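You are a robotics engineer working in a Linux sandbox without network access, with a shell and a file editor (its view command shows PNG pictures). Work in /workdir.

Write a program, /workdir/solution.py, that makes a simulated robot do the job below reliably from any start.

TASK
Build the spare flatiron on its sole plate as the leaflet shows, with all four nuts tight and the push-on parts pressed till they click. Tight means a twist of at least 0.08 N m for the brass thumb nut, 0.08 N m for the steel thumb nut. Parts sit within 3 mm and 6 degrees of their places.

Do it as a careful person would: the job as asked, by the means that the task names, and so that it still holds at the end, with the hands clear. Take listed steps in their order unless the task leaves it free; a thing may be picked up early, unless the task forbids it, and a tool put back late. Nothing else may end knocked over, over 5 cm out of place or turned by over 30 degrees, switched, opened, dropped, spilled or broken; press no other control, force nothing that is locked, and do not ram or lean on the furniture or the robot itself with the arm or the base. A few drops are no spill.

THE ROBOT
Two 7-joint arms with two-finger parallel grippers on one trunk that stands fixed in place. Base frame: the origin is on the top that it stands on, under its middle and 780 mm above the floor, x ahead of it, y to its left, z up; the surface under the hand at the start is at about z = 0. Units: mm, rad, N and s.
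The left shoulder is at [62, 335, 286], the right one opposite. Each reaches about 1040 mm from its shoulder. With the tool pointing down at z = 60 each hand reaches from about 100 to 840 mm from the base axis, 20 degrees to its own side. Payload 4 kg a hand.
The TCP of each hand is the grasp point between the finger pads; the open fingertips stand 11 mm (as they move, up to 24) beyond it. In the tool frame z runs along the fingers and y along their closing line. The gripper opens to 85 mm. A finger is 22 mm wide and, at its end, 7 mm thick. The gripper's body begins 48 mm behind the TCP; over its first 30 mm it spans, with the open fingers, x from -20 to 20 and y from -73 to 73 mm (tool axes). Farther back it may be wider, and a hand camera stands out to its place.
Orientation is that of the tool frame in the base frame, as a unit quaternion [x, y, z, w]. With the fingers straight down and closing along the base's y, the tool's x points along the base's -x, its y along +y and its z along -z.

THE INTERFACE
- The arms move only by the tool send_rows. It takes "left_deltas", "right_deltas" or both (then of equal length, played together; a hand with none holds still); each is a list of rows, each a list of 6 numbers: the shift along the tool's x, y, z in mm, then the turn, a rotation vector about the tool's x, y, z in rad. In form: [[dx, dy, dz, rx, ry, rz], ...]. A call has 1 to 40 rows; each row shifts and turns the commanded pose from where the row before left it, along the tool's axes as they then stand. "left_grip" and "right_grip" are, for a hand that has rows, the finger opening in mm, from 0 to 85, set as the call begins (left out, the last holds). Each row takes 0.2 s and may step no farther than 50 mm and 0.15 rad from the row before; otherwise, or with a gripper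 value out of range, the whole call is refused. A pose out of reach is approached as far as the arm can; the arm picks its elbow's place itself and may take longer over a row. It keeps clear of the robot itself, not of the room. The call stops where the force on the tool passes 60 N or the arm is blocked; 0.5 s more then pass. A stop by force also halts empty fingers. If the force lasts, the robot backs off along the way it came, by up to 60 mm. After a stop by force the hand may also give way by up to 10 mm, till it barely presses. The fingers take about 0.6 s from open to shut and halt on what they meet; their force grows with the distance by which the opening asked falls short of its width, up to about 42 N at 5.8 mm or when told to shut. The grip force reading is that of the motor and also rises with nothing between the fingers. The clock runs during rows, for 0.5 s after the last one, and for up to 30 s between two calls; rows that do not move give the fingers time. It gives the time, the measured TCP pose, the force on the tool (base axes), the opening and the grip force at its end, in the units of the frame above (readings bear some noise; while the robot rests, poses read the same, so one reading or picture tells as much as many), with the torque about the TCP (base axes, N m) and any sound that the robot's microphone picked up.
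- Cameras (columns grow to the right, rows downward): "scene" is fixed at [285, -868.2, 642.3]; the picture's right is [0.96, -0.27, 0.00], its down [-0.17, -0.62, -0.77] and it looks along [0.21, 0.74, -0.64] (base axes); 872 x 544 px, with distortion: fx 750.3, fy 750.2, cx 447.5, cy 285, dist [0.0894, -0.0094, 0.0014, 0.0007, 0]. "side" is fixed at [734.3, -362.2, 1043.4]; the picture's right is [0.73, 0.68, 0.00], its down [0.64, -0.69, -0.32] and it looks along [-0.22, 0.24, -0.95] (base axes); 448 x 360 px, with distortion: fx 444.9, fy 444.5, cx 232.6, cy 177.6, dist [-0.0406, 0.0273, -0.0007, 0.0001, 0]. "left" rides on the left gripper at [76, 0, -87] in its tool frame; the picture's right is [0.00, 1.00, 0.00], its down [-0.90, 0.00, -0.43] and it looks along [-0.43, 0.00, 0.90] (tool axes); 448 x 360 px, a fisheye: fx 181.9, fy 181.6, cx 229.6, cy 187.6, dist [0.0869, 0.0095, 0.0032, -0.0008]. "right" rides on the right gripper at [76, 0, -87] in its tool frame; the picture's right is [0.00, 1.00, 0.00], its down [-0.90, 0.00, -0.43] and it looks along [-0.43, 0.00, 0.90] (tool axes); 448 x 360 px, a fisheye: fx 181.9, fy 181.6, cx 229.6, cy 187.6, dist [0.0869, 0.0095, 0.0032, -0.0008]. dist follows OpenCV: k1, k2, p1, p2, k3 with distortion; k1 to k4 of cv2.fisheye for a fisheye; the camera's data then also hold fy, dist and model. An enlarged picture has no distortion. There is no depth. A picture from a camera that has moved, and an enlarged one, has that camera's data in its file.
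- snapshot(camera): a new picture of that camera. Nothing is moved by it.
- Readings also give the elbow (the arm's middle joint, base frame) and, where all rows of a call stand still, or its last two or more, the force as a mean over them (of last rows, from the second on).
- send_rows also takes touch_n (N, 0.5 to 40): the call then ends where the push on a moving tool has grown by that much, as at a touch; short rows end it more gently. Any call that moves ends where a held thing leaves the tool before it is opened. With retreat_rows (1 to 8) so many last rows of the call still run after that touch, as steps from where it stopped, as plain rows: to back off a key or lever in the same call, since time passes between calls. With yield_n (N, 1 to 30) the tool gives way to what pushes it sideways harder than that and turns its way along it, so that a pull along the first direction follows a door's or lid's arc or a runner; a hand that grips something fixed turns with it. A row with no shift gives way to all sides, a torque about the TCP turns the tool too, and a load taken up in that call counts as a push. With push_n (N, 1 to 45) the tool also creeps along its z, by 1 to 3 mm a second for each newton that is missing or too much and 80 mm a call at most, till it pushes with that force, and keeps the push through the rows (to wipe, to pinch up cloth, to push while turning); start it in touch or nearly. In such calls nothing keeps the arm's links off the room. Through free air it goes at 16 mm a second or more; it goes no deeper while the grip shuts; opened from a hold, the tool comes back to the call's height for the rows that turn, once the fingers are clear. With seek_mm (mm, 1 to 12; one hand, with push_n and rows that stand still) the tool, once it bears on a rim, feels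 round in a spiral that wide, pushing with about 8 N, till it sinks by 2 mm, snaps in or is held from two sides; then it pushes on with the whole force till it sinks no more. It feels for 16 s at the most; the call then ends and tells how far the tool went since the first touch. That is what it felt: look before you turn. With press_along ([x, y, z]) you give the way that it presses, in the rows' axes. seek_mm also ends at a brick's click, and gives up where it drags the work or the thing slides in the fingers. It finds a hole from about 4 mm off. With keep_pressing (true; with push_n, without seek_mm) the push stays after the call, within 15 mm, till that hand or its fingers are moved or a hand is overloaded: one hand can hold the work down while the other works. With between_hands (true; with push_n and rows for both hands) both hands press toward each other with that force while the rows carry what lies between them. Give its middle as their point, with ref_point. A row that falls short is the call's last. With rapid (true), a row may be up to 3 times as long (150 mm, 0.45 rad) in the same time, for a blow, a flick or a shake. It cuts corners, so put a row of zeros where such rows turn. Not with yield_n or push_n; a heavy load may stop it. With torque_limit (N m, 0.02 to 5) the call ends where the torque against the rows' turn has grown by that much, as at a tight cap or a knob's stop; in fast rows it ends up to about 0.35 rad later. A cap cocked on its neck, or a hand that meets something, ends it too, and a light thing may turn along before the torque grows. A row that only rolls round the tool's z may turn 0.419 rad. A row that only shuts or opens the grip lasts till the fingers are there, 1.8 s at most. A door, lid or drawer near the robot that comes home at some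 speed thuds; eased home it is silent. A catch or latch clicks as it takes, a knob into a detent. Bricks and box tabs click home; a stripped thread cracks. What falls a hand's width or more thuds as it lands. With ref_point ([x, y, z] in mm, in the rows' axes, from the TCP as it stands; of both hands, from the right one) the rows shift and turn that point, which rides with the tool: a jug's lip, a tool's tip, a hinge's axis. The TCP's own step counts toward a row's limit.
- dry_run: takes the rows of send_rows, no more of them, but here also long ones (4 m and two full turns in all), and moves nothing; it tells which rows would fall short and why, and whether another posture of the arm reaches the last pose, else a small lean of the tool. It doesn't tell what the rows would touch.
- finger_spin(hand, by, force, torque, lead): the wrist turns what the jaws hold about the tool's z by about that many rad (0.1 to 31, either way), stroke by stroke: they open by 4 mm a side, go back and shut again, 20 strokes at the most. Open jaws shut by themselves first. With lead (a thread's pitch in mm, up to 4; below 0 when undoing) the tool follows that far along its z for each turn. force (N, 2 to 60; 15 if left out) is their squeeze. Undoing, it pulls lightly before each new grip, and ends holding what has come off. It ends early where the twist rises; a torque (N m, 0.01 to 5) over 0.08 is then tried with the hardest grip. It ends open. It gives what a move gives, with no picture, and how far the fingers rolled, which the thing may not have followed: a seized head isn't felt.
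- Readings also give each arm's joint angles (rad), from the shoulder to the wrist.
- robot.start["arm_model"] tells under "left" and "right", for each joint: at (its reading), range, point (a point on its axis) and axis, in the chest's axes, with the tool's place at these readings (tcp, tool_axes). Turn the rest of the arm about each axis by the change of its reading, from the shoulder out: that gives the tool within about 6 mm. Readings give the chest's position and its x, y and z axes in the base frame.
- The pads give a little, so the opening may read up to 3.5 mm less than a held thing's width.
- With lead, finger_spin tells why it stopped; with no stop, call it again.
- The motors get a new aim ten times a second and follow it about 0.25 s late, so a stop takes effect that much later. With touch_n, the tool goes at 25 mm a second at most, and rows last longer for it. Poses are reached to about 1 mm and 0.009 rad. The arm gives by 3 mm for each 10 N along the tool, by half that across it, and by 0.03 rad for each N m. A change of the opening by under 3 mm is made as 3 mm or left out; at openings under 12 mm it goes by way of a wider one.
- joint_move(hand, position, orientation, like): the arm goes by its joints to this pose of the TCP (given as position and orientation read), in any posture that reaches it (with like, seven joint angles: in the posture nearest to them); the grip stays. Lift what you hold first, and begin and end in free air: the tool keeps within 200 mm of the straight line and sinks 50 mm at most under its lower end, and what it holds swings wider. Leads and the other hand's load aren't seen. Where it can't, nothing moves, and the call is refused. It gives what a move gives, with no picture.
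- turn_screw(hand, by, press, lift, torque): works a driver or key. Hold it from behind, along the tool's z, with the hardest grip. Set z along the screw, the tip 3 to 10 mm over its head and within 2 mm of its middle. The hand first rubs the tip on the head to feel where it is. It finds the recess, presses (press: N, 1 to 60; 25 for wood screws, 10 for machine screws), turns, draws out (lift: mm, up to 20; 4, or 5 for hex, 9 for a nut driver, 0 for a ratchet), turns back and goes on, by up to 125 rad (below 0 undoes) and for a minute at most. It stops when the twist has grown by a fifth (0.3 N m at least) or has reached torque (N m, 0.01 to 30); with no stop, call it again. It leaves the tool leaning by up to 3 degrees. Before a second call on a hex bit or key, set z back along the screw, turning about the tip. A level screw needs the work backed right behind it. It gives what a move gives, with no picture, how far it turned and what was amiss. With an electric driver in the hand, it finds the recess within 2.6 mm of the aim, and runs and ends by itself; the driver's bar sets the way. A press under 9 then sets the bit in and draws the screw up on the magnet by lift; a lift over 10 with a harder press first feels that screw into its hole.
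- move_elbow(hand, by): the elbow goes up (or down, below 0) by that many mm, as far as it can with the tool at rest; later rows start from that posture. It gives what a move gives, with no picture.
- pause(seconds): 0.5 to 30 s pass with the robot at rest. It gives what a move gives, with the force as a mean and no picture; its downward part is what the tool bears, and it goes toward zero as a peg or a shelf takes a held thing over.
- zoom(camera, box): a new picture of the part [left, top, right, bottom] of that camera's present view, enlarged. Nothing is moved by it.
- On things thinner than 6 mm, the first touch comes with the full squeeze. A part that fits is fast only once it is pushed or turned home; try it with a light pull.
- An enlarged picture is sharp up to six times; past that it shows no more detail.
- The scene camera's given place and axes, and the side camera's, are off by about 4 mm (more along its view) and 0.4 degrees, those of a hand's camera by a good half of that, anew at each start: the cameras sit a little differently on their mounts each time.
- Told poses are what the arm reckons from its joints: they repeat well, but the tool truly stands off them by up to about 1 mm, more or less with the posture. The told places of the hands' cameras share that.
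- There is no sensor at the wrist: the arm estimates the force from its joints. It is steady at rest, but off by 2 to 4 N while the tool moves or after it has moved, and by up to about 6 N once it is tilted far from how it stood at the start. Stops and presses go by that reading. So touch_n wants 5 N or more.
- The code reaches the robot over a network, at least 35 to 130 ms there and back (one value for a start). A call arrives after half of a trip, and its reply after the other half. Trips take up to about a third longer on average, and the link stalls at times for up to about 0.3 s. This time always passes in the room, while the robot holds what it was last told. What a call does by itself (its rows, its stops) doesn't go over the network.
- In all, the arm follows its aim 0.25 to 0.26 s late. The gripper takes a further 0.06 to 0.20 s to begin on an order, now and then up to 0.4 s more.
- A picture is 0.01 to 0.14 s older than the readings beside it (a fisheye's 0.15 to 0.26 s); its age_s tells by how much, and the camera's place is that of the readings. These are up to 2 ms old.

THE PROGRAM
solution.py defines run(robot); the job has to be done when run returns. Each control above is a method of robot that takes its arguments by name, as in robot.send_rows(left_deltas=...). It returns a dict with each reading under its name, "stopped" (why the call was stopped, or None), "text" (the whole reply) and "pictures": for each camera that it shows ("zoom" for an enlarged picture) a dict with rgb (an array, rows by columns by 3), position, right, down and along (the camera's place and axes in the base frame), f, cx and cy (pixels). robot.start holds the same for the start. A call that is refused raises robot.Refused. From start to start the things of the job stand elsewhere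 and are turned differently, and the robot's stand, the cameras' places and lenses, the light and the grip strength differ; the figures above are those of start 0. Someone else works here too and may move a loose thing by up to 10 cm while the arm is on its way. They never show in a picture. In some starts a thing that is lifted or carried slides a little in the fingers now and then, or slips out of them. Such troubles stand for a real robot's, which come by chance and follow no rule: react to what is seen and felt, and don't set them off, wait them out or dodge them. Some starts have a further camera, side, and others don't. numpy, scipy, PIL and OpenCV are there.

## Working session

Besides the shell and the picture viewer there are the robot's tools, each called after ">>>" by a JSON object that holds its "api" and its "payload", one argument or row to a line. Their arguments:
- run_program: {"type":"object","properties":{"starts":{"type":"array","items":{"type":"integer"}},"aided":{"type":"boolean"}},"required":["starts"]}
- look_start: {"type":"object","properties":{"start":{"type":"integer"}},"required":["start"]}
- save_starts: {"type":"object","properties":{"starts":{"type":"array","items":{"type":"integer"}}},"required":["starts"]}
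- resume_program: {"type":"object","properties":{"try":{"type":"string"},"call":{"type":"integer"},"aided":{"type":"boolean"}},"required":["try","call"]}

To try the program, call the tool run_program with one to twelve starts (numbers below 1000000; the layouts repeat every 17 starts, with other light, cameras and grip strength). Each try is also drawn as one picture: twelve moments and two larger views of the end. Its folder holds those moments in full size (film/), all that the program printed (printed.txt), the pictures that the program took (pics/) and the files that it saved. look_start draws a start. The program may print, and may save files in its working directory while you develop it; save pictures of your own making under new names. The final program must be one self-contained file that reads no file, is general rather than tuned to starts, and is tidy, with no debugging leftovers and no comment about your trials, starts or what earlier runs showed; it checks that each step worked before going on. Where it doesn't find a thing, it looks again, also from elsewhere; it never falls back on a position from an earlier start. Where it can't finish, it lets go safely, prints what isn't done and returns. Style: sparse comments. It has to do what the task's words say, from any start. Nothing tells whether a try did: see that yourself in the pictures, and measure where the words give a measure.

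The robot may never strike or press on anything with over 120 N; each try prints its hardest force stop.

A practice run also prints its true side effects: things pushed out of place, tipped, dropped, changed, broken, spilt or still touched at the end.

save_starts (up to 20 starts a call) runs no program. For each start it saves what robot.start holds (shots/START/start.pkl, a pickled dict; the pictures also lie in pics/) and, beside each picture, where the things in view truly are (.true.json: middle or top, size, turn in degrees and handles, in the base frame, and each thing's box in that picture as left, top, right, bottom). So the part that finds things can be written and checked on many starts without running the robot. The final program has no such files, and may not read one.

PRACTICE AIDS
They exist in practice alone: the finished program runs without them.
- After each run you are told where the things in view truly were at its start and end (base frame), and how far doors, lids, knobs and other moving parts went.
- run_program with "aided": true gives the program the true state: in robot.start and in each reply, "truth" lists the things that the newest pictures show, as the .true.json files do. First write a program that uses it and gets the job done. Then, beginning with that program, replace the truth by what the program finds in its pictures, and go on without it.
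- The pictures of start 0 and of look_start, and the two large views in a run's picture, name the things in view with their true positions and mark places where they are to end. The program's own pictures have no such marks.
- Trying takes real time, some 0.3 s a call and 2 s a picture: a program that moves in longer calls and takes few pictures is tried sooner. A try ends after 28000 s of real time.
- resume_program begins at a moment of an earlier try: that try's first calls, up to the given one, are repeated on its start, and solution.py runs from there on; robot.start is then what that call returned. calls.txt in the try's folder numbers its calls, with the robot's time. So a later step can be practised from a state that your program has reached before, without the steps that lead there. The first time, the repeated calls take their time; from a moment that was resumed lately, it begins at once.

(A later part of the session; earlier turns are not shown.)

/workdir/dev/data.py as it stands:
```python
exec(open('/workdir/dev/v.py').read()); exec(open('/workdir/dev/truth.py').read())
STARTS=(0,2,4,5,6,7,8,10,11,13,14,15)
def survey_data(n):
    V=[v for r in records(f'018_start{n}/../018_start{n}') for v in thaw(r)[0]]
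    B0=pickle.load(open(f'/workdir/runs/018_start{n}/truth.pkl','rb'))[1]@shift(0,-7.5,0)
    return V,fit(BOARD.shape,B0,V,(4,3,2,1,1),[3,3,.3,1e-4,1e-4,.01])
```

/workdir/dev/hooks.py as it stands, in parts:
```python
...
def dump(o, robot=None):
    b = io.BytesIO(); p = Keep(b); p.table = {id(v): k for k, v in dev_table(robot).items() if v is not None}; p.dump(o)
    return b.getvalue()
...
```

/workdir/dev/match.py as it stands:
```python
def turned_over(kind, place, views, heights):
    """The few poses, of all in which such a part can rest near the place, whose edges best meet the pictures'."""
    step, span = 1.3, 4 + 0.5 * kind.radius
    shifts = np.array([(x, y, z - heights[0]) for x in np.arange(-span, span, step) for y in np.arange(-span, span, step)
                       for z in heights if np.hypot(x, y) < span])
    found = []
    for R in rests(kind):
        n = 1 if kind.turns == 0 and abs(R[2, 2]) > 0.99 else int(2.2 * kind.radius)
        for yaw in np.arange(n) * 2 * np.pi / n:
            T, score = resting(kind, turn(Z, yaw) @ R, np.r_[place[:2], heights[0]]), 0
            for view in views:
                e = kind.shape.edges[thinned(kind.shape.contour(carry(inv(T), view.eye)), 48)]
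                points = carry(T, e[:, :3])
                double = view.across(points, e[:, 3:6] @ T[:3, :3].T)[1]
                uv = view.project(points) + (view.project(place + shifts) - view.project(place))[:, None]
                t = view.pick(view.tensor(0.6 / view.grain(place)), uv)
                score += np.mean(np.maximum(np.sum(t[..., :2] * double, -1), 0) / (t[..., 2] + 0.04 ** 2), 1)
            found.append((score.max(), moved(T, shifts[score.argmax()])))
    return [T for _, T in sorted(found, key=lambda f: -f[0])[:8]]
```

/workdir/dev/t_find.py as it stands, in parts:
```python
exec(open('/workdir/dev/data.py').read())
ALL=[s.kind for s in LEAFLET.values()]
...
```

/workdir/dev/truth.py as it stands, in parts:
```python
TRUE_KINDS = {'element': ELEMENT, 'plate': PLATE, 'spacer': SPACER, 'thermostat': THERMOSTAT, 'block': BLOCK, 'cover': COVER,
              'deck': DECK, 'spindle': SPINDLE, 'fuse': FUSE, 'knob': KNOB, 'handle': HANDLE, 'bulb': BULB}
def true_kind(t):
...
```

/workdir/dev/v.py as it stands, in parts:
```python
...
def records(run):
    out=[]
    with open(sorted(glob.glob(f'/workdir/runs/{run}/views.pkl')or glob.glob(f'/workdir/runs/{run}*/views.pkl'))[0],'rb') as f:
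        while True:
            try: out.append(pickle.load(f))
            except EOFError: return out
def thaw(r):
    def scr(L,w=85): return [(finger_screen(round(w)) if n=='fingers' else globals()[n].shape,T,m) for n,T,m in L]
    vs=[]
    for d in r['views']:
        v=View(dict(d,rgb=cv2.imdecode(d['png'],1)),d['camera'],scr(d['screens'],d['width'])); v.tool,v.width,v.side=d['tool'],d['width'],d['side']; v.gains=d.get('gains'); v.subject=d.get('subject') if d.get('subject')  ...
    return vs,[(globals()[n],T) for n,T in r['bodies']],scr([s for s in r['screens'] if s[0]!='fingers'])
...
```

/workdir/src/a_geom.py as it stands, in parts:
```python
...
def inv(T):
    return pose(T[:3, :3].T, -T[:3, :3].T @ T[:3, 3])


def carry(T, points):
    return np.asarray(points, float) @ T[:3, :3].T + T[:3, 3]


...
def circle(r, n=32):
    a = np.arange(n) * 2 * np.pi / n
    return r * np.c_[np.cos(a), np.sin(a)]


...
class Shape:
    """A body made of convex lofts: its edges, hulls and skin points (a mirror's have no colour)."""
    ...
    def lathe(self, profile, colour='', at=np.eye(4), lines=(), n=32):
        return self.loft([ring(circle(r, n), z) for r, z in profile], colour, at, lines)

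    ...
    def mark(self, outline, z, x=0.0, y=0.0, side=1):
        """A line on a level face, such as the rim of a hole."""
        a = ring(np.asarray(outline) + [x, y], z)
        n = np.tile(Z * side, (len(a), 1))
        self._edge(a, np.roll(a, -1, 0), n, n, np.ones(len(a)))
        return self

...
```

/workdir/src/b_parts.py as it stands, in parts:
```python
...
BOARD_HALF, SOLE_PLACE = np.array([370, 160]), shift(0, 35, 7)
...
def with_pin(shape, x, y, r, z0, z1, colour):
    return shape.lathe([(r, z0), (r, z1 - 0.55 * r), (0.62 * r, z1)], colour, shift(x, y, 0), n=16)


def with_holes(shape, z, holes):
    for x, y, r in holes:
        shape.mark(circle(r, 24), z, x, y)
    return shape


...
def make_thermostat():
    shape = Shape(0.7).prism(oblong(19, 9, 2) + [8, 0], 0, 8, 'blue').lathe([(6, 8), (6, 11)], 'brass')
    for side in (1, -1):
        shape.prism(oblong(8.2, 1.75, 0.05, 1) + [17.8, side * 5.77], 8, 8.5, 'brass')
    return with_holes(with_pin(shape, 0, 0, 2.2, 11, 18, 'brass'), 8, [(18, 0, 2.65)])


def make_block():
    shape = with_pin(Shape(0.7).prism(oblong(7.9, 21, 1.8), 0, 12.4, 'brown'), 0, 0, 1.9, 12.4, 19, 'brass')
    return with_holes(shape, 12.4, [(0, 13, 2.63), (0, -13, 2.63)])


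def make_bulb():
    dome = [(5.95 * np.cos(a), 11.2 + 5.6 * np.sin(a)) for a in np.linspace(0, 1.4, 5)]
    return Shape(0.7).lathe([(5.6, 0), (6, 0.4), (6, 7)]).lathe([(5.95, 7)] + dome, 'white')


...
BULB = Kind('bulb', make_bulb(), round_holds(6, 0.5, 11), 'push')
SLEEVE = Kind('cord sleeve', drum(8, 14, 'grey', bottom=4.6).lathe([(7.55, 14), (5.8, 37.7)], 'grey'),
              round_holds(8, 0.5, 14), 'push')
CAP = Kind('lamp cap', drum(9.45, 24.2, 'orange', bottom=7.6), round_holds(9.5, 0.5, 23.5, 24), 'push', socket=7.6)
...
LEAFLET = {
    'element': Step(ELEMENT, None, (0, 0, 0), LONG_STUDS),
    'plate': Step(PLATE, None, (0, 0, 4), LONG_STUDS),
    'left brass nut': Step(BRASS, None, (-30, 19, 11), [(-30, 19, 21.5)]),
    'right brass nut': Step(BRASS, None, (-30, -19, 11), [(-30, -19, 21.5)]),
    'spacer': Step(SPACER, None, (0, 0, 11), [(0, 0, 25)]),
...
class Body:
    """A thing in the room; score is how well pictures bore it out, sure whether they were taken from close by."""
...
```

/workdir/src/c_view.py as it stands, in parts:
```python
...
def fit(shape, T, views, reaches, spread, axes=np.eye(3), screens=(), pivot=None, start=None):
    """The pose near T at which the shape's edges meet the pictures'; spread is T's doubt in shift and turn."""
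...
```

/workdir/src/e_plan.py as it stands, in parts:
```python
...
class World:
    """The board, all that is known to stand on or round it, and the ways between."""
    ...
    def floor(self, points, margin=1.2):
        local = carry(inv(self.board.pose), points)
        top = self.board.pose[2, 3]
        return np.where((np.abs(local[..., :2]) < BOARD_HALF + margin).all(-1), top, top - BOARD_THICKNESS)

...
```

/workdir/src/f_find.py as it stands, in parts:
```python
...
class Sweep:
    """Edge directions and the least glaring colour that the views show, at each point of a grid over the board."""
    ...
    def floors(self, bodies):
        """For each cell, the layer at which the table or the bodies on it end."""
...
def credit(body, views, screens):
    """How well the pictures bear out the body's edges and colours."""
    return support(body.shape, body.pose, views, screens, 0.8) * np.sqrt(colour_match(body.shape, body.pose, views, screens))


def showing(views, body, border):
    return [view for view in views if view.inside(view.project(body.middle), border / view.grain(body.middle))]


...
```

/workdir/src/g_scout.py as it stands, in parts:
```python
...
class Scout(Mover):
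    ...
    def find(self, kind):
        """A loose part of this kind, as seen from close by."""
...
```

View /workdir/pics/s.png

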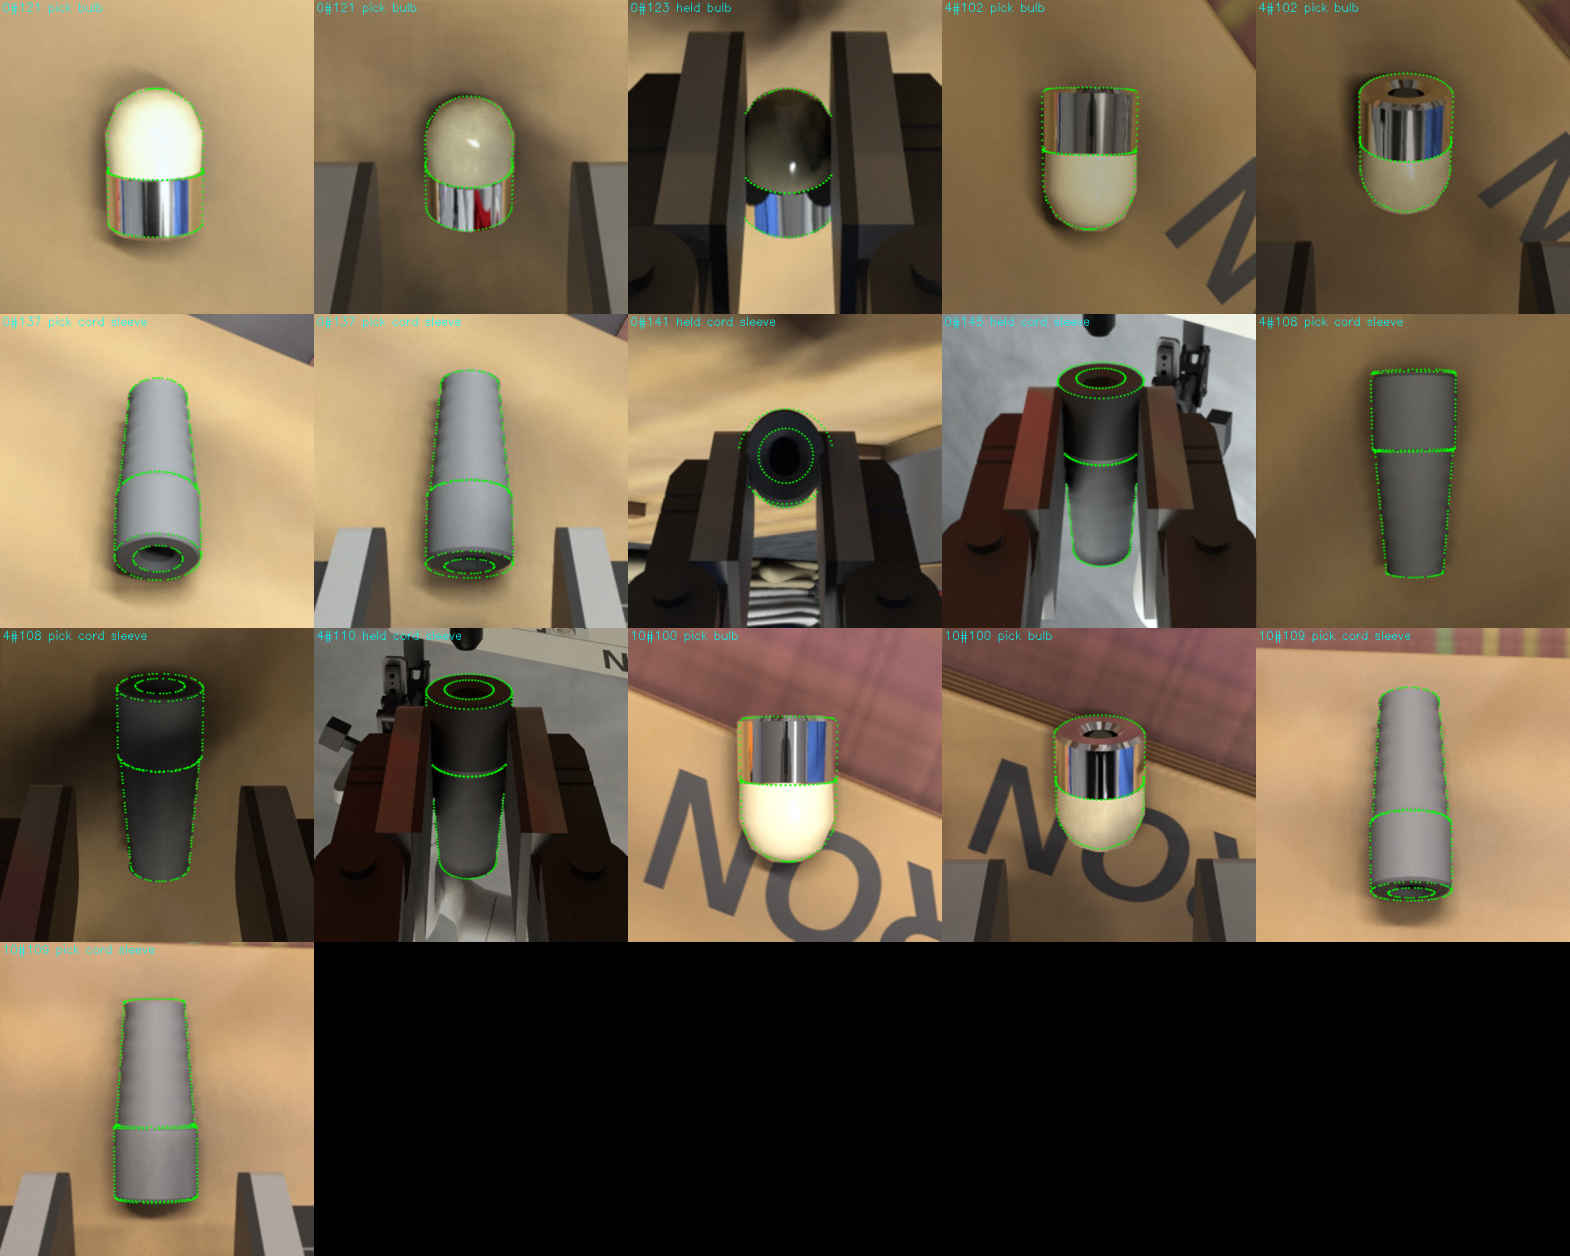

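```bash
cd /workdir && export OMP_NUM_THREADS=1 OPENBLAS_NUM_THREADS=1 && python3 - <<'EOF'
import re
p='/workdir/src/b_parts.py'; s=open(p).read()
s=s.replace("""    return with_holes(with_pin(shape, 0, 0, 2.2, 11, 18, 'brass'), 8, [(18, 0, 2.65)])""","""    return with_holes(with_pin(shape, 0, 0, 2.2, 11, 18, 'brass'), 8, [(18, 0, 2.65)], [(0, 0, 3.6), (18, 0, 2.65)])""")
s=s.replace("""    return with_holes(shape, 12.4, [(0, 13, 2.63), (0, -13, 2.63)])""","""    holes = [(0, 13, 2.63), (0, -13, 2.63)]
    return with_holes(shape, 12.4, holes, holes)""")
s=s.replace("""def with_holes(shape, z, holes):
    for x, y, r in holes:
        shape.mark(circle(r, 24), z, x, y)
    return shape""","""def with_holes(shape, z, holes, underneath=()):
    for x, y, r in holes:
        shape.mark(circle(r, 24), z, x, y)
    for x, y, r in underneath:
        shape.mark(circle(r, 24), 0, x, y, -1)
    return shape""")
s=s.replace("""    return Shape(0.7).lathe([(5.6, 0), (6, 0.4), (6, 7)]).lathe([(5.95, 7)] + dome, 'white')""","""    shape = Shape(0.7).lathe([(5.3, 0), (5.85, 0.6), (5.85, 7)]).lathe([(5.95, 7)] + dome, 'white')
    return shape.mark(circle(2.3, 24), 0, side=-1)""")
open(p,'w').write(s)
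p='/workdir/dev/match.py'; s=open(p).read()
s=s.replace("step, span = 1.3, 4 + 0.5 * kind.radius","step, span = 0.9 + kind.radius / 25, 4 + 0.45 * kind.radius").replace("int(2.2 * kind.radius)","int(8 + 1.3 * kind.radius)").replace("0.6 / view.grain","0.45 * step / view.grain")
open(p,'w').write(s)
p='/workdir/dev/truth.py'; s=open(p).read()
s=s.replace("'bulb': BULB}","'bulb': BULB, 'lens': CAP, 'guard': SLEEVE}"); open(p,'w').write(s)
EOF
cat > dev/gen.py <<'EOF'
"""gen.py RUN...: candidate poses for every review record -> /workdir/data/RUN.pkl"""
exec(open('/workdir/dev/data.py').read()); exec(open('/workdir/dev/match.py').read())
import os; os.makedirs('/workdir/data',exist_ok=True)
NAMES={id(o):n for n,o in globals().items() if isinstance(o,Kind)}
SMALL=[k for k in dict.fromkeys(s.kind for s in LEAFLET.values()) if not k.large]
for run in sys.argv[1:]:
    out=[]; t0=time.time()
    for i,r in enumerate(records(run)):
        if r['tag']!='review': continue
        V,bodies,_=thaw(r); jig=[T for n,T,m in r['screens'] if n=='JIG'][0]
        W=World([],jig); others=[Body(globals()[n],T) for n,T,m in r['screens'] if n in('JIG','SOLE') or globals()[n].large or np.linalg.norm((inv(jig@SOLE_PLACE)@T)[1,3])<25 and abs((inv(jig@SOLE_PLACE)@T)[0,3])<90]+[Body(k,T) for k,T in bodies if k.large]
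        if len(V)>2: lo,hi=np.array([-440,-225]),np.array([440,180]); top=3; mode='survey'
        else:
            m=carry(inv(jig),V[0].subject)[:2]; wide=np.linalg.norm(V[0].eye-V[0].subject)>250; rr=135 if wide else 45; lo,hi=m-rr,m+rr; top=2 if wide else 1; mode='wide' if wide else 'close'
        sw=Sweep(V,jig,(*lo,-9),(*hi,45),1.5); fl=sw.floors([W.board]+others); allowed=sw.floors(others)==0
        screens=[(b.shape,b.pose,-1) for b in others]
        for kind in SMALL:
            lean=min(.2,4/kind.radius); c=[]
            for T in sw.find(kind,fl,allowed):
                near=showing(V,Body(kind,T),-kind.radius/2)[:4]
                b=Body(kind,fit(kind.shape,T,near,(3,3,2,1.5,1,1),[3,3,2,lean,lean,.2],screens=screens)); b.score=credit(b,near,screens); c.append((b,near))
            c.sort(key=lambda o:-o[0].score); places=[]
            for b,near in c:
                if b.score>.2 and len(places)<top and all(np.linalg.norm(b.middle-p)>kind.radius for p in places):
                    p=b.middle; places.append(p)
                    hs=sorted({float(W.floor(p+d)) for d in np.c_[circle(kind.radius,8),np.zeros(8)]}); hs+=[np.mean(hs)]*(len(hs)-1)
                    Ts=[fit(kind.shape,T,near,(3,2,1.5,1,1),[3,3,2,lean,lean,.2],screens=screens) for T in turned_over(kind,p,near,hs)]
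                    out.append(dict(run=run,rec=i,mode=mode,kind=NAMES[id(kind)],views=[V.index(v) for v in near],first=b.score,
                                    poses=[x.pose for x,_ in c if np.linalg.norm(x.middle-p)<kind.radius]+Ts,others=[(NAMES[id(b.kind)],b.pose) for b in others],jig=jig))
        pickle.dump(out,open(f'/workdir/data/{run}.pkl','wb'))
    print(run,len(out),time.time()-t0,flush=True)
EOF
(python3 dev/gen.py 020_start0 020_start14 020_start4 > /tmp/g1.txt 2>&1 &) ; (python3 dev/gen.py 020_start2 020_start10 020_start5 > /tmp/g2.txt 2>&1 &) ; sleep 45; cat /tmp/g1.txt /tmp/g2.txt; ls -la data; free -m
```

```text
total 156
drwxr-xr-x  2 agent agent  4096 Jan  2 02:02 .
drwxr-xr-x 10 agent agent  4096 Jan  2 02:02 ..
-rw-r--r--  1 agent agent 76709 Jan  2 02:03 020_start0.pkl
-rw-r--r--  1 agent agent 71373 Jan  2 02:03 020_start2.pkl
               total        used        free      shared  buff/cache   available
Mem:            3984         772        2658          13         792        3212
Swap:              0           0           0
```

```bash
cd /workdir && sed -n '519,552p' runs/020_start0/trace.txt | cut -c1-170 | awk '{$3="";$4="";$5="";$6=""; print}'; grep -B9 -A8 TROUBLE runs/020_start4/log.txt | cut -c1-170; grep -B12 -A5 "TROUBLE right" runs/020_start10/log.txt | cut -c1-170
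```

```text
519 1056.7     zoom {'camera': 'right', 'box': [205, 195, 251, 241]} -> None None None None None None {}
520 1057.8     send_rows {'right_deltas': '2 rows'} -> None [478.0, -25.5, 68.5] [-0.7, 1.9, 0.3] 14.3 [0.274, 0.857, -0.599, 1.534, 0.532, 0.934, 1.838] [3
521 1059.3     send_rows {'right_deltas': '6 rows', 'touch_n': 6} -> stopped in row 5 (right hand): the force on the tool changed by as much as was asked; t
522 1060.7     send_rows {'right_deltas': '3 rows', 'touch_n': 10} -> stopped in row 3 (right hand): the force on the tool changed by as much as was asked;
523 1061.9     send_rows {'right_deltas': '2 rows', 'right_grip': 24.0} -> None [477.8, -26.1, 53.3] [-1.9, 0.5, -0.6] 23.5 [0.281, 0.881, -0.588, 1.543, 0.
524 1062.9     send_rows {'right_deltas': '2 rows'} -> None [478.9, -25.3, 84.0] [-0.1, 0.4, 0.6] 24.1 [0.26, 0.834, -0.618, 1.525, 0.52, 0.96, 1.855] [361.
525 1062.9     dry_run {'right_deltas': '6 rows'} -> None None None None None None {'every row is in reach': ''}
526 1065.3     send_rows {'right_deltas': '9 rows', 'right_grip': 50.0} -> None [530.6, -39.2, 87.3] [-0.4, 0.4, 3.0] 50.1 [0.227, 0.883, -0.607, 1.396, 0.5
527 1065.3     zoom {'camera': 'right', 'box': [206, 112, 248, 154]} -> None None None None None None {}
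528 1067.2     send_rows {'right_deltas': '5 rows'} -> None [477.2, -25.3, 77.5] [0.6, 1.5, 0.6] 50.1 [0.278, 0.831, -0.602, 1.553, 0.545, 0.927, 1.82] [357
529 1067.2     zoom {'camera': 'right', 'box': [208, 181, 248, 221]} -> None None None None None None {}
530 1069.4     send_rows {'right_deltas': '5 rows', 'right_grip': 58.1} -> None [477.1, -25.2, 77.4] [0.8, 1.7, 0.4] 58.0 [0.278, 0.833, -0.602, 1.553, 0.54
531 1071.5     send_rows {'right_deltas': '4 rows', 'touch_n': 20} -> None [477.2, -25.1, 116.9] [0.4, 1.4, -1.1] 58.0 [0.262, 0.777, -0.635, 1.515, 0.506,
532 1072.9     send_rows {'right_deltas': '1 rows', 'right_grip': 85.0} -> None [476.9, -25.3, 154.3] [0.0, 0.8, 1.3] 85.1 [0.248, 0.73, -0.663, 1.471, 0.47
533 1077.7     joint_move {'hand': 'right', 'position': [399.8769863140295, -43.07858703729289, 248.99114755131876], 'like': [0.8872094823303844, 0.23288237
534 1079.0     send_rows {'right_deltas': '4 rows'} -> None [399.8, -43.2, 248.8] [1.6, 1.5, -0.4] 85.1 [0.862, 0.236, -0.026, 1.852, 0.365, 0.867, 0.475] [
535 1079.0     zoom {'camera': 'right', 'box': [151, 60, 308, 216]} -> None None None None None None {}
536 1079.9     send_rows {'right_deltas': '1 rows', 'right_grip': 85.0} -> None [399.8, -43.2, 248.9] [1.4, 1.3, -0.5] 85.1 [0.862, 0.236, -0.026, 1.852, 0.
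537 1083.9     joint_move {'hand': 'right', 'position': [539.0859418072939, -146.1100021665626, 219.74573482338536], 'like': [0.07842006525929344, 0.7042669
538 1085.3     send_rows {'right_deltas': '4 rows'} -> None [539.2, -146.3, 220.1] [0.1, 0.1, 1.4] 85.1 [0.051, 0.705, -0.044, 1.271, -0.473, 1.433, 1.614]
539 1085.3     zoom {'camera': 'right', 'box': [151, 61, 307, 217]} -> None None None None None None {}
540 1085.3     dry_run {'right_deltas': '3 rows'} -> None None None None None None {'every row is in reach': ''}
541 1105.3     send_rows {'right_deltas': '6 rows', 'right_grip': 85.0} -> None [503.2, -85.3, 107.1] [1.0, 0.8, 1.0] 85.1 [0.154, 0.796, -0.068, 1.508, -0.
542 1105.3     zoom {'camera': 'right', 'box': [181, 114, 275, 208]} -> None None None None None None {}
543 1106.3     send_rows {'right_deltas': '2 rows', 'right_grip': 85.0} -> None [502.8, -85.8, 162.5] [2.4, 1.4, 1.3] 85.1 [0.154, 0.712, -0.068, 1.464, -0.
544 1110.5     joint_move {'hand': 'right', 'position': [445.50995909217005, -43.40197006307935, 162.3131900939264], 'like': [0.7982435512436712, 0.49190361
545 1111.8     send_rows {'right_deltas': '4 rows'} -> None [445.5, -43.5, 125.3] [0.5, -0.2, 0.6] 85.1 [0.829, 0.49, 0.049, 1.953, 0.478, 0.497, 0.382] [19
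546 1111.8     zoom {'camera': 'right', 'box': [182, 114, 275, 207]} -> None None None None None None {}
547 1111.8     dry_run {'right_deltas': '5 rows'} -> None None None None None None {'every row is in reach': ''}
548 1130.0     send_rows {'right_deltas': '8 rows', 'right_grip': 50.0} -> None [479.0, -78.4, 86.0] [-0.1, 1.6, 1.6] 50.1 [0.368, 0.698, -0.269, 1.656, 0.2
549 1130.0     zoom {'camera': 'right', 'box': [207, 112, 250, 155]} -> None None None None None None {}
550 1131.7     send_rows {'right_deltas': '5 rows'} -> None [478.8, -23.0, 75.6] [1.0, 0.3, 0.4] 50.1 [0.475, 0.768, -0.26, 1.548, 0.239, 0.857, 0.749] [321
551 1131.7     zoom {'camera': 'right', 'box': [209, 182, 249, 222]} -> None None None None None None {}
552 1131.7     dry_run {'right_deltas': '9 rows'} -> None None None None None None {'every row is in reach': ''}
[459 861s] ===== spindle real 1796 cpu 87
[466 873s] review 2  spindle:56/t90 terminal_block:37/t89!FAR162 | leads terminal:37 terminal:26 bulb:25 steel:29
[466 873s]    views #35 review
[472 889s] measure spindle [0.44 0.03 0.48] [ 0.    0.   -0.11] 0.6 90.0
[472 889s]    views #36 pick spindle
[472 889s] plan True right w 12 tool [ 0.12 -0.17 -0.98] sink -10.31 goal [-0.1   0.18  0.98 -0.49  0.85 -0.21]
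[475 893s] grip 11.7 44.0 [ 0.3 -0.1  1. ] [-0.03 -0.03  0.04]
[480 900s] pins [0. 0. 0.] [0. 0. 0.] 0.0 2
[480 900s]    views #37 pins spindle
[480 900s] TROUBLE spindle its pins are not where they were
[485 908s]   held [-0.01  0.02  0.05] [-0.02  0.53 -0.1 ] 0.8 11.7
[485 908s]   held [-0.09  0.02  0.16] [-0.02  0.61 -0.1 ] 0.8 11.7
[485 908s]    views #38 held spindle
[487 911s] put down [ 0.5  -0.14  0.14] [-0.4  0.1  0.5]
[497 927s] review 2  terminal_block:64/t0 steel_nut:59/t0 spindle:58/t90 knob:55/t155 | leads terminal:42 terminal:36 terminal:33 bulb:31 spindle:29 steel:29 bulb:27
[497 927s]    views #39 review
[504 949s] review 2  spindle:60/t90 | leads
[504 949s]    views #40 review
[267 493s] inspect [ 0.71 -0.39 -0.29] [ 0.   -0.   -0.05] 0.76
[267 493s]    views #16 inspect brass nut
[267 493s] nut 0.21 -0.29 1.91
[267 493s] ===== right brass nut real 1013 cpu 51
[274 514s] review 2  brass_nut:75/t0 | leads bulb:31 bulb:30 spacer:24 terminal:27 spindle:26
[274 514s]    views #17 review
[274 514s]   end brass nut 0.95 0.01
[274 514s]   end brass nut 0.89 0.01
[280 547s] measure brass nut [ 0.12 -0.28  0.02] [-0. -0. -0.] 0.39 0.0
[280 547s]    views #18 pick brass nut
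[280 547s] plan True right w 16 tool [ 0. -0. -1.] sink -1.0 goal [ 0.71  0.71  0.    0.    0.   -1.  ]
[283 551s] grip 0.0 30.6 [-0.5  0.6  1.8] [0.07 0.4  0.06]
[285 554s] TROUBLE right brass nut the fingers did not close on the part
[294 566s] review 2  brass_nut:81/t0 spacer:65/t180 steel_nut:59/t0 thermostat:56/t0 fuse:48/t180 terminal_block:37/t136!FAR314 bulb:35/t91!FAR236 | leads fuse:48 termina
[294 566s]    views #19 review
[301 588s] review 2  brass_nut:69/t0 | leads thermostat:25 spindle:24 spindle:24
[301 588s]    views #20 review
[301 588s]   end brass nut 0.95 0.01
```

```bash
cd /workdir; ls; ls src dev data runs | head -120; cat /tmp/g1.txt /tmp/g2.txt | tail -40; ps aux | grep gen.py | head; wc -l src/*
```

```text
data
dev
old
pics
runs
shots
solution.py
src
start0
data:
020_start0.pkl
020_start2.pkl

dev:
base.py
build.py
cal0.pkl
crop.py
data.py
e1.py
e2.py
e3.py
e4.py
e5.py
gen.py
hooks.py
lib.py
m_board.py
m_cover.py
m_deck.py
m_finger.py
m_handle.py
m_handle2.py
m_plate.py
m_rests.py
m_small.py
m_small2.py
m_sole.py
m_sole2.py
match.py
mv.py
ortho.py
para.py
sheet.py
show.py
sole.pkl
t_board.py
t_find.py
t_plan.py
truth.py
v.py
x1.py
x2.py
x3.py
x4.py
x5.py

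runs:
001_start0
003_start16
004_start0
005_start0
006_start1
006_start10
006_start13
007_start0
007_start10
008_start0
009_start0
010_start0
011_start0
012_start0
013_start0
014_start0
015_start0
015_start1
016_start0
017_start0
018_start0
018_start10
018_start11
018_start13
018_start14
018_start15
018_start2
018_start4
018_start5
018_start6
018_start7
018_start8
019_start0
020_start0
020_start10
020_start14
020_start2
020_start4
020_start5

src:
a_geom.py
b_parts.py
c_view.py
d_arm.py
e_plan.py
f_find.py
g_scout.py
h_job.py
z_run.py
agent     5846  0.0  0.0   4320  2660 ?        S    02:03   0:00 grep gen.py
   220 src/a_geom.py
   213 src/b_parts.py
   151 src/c_view.py
   260 src/d_arm.py
   225 src/e_plan.py
   302 src/f_find.py
   223 src/g_scout.py
   442 src/h_job.py
    17 src/z_run.py
  2053 total
```

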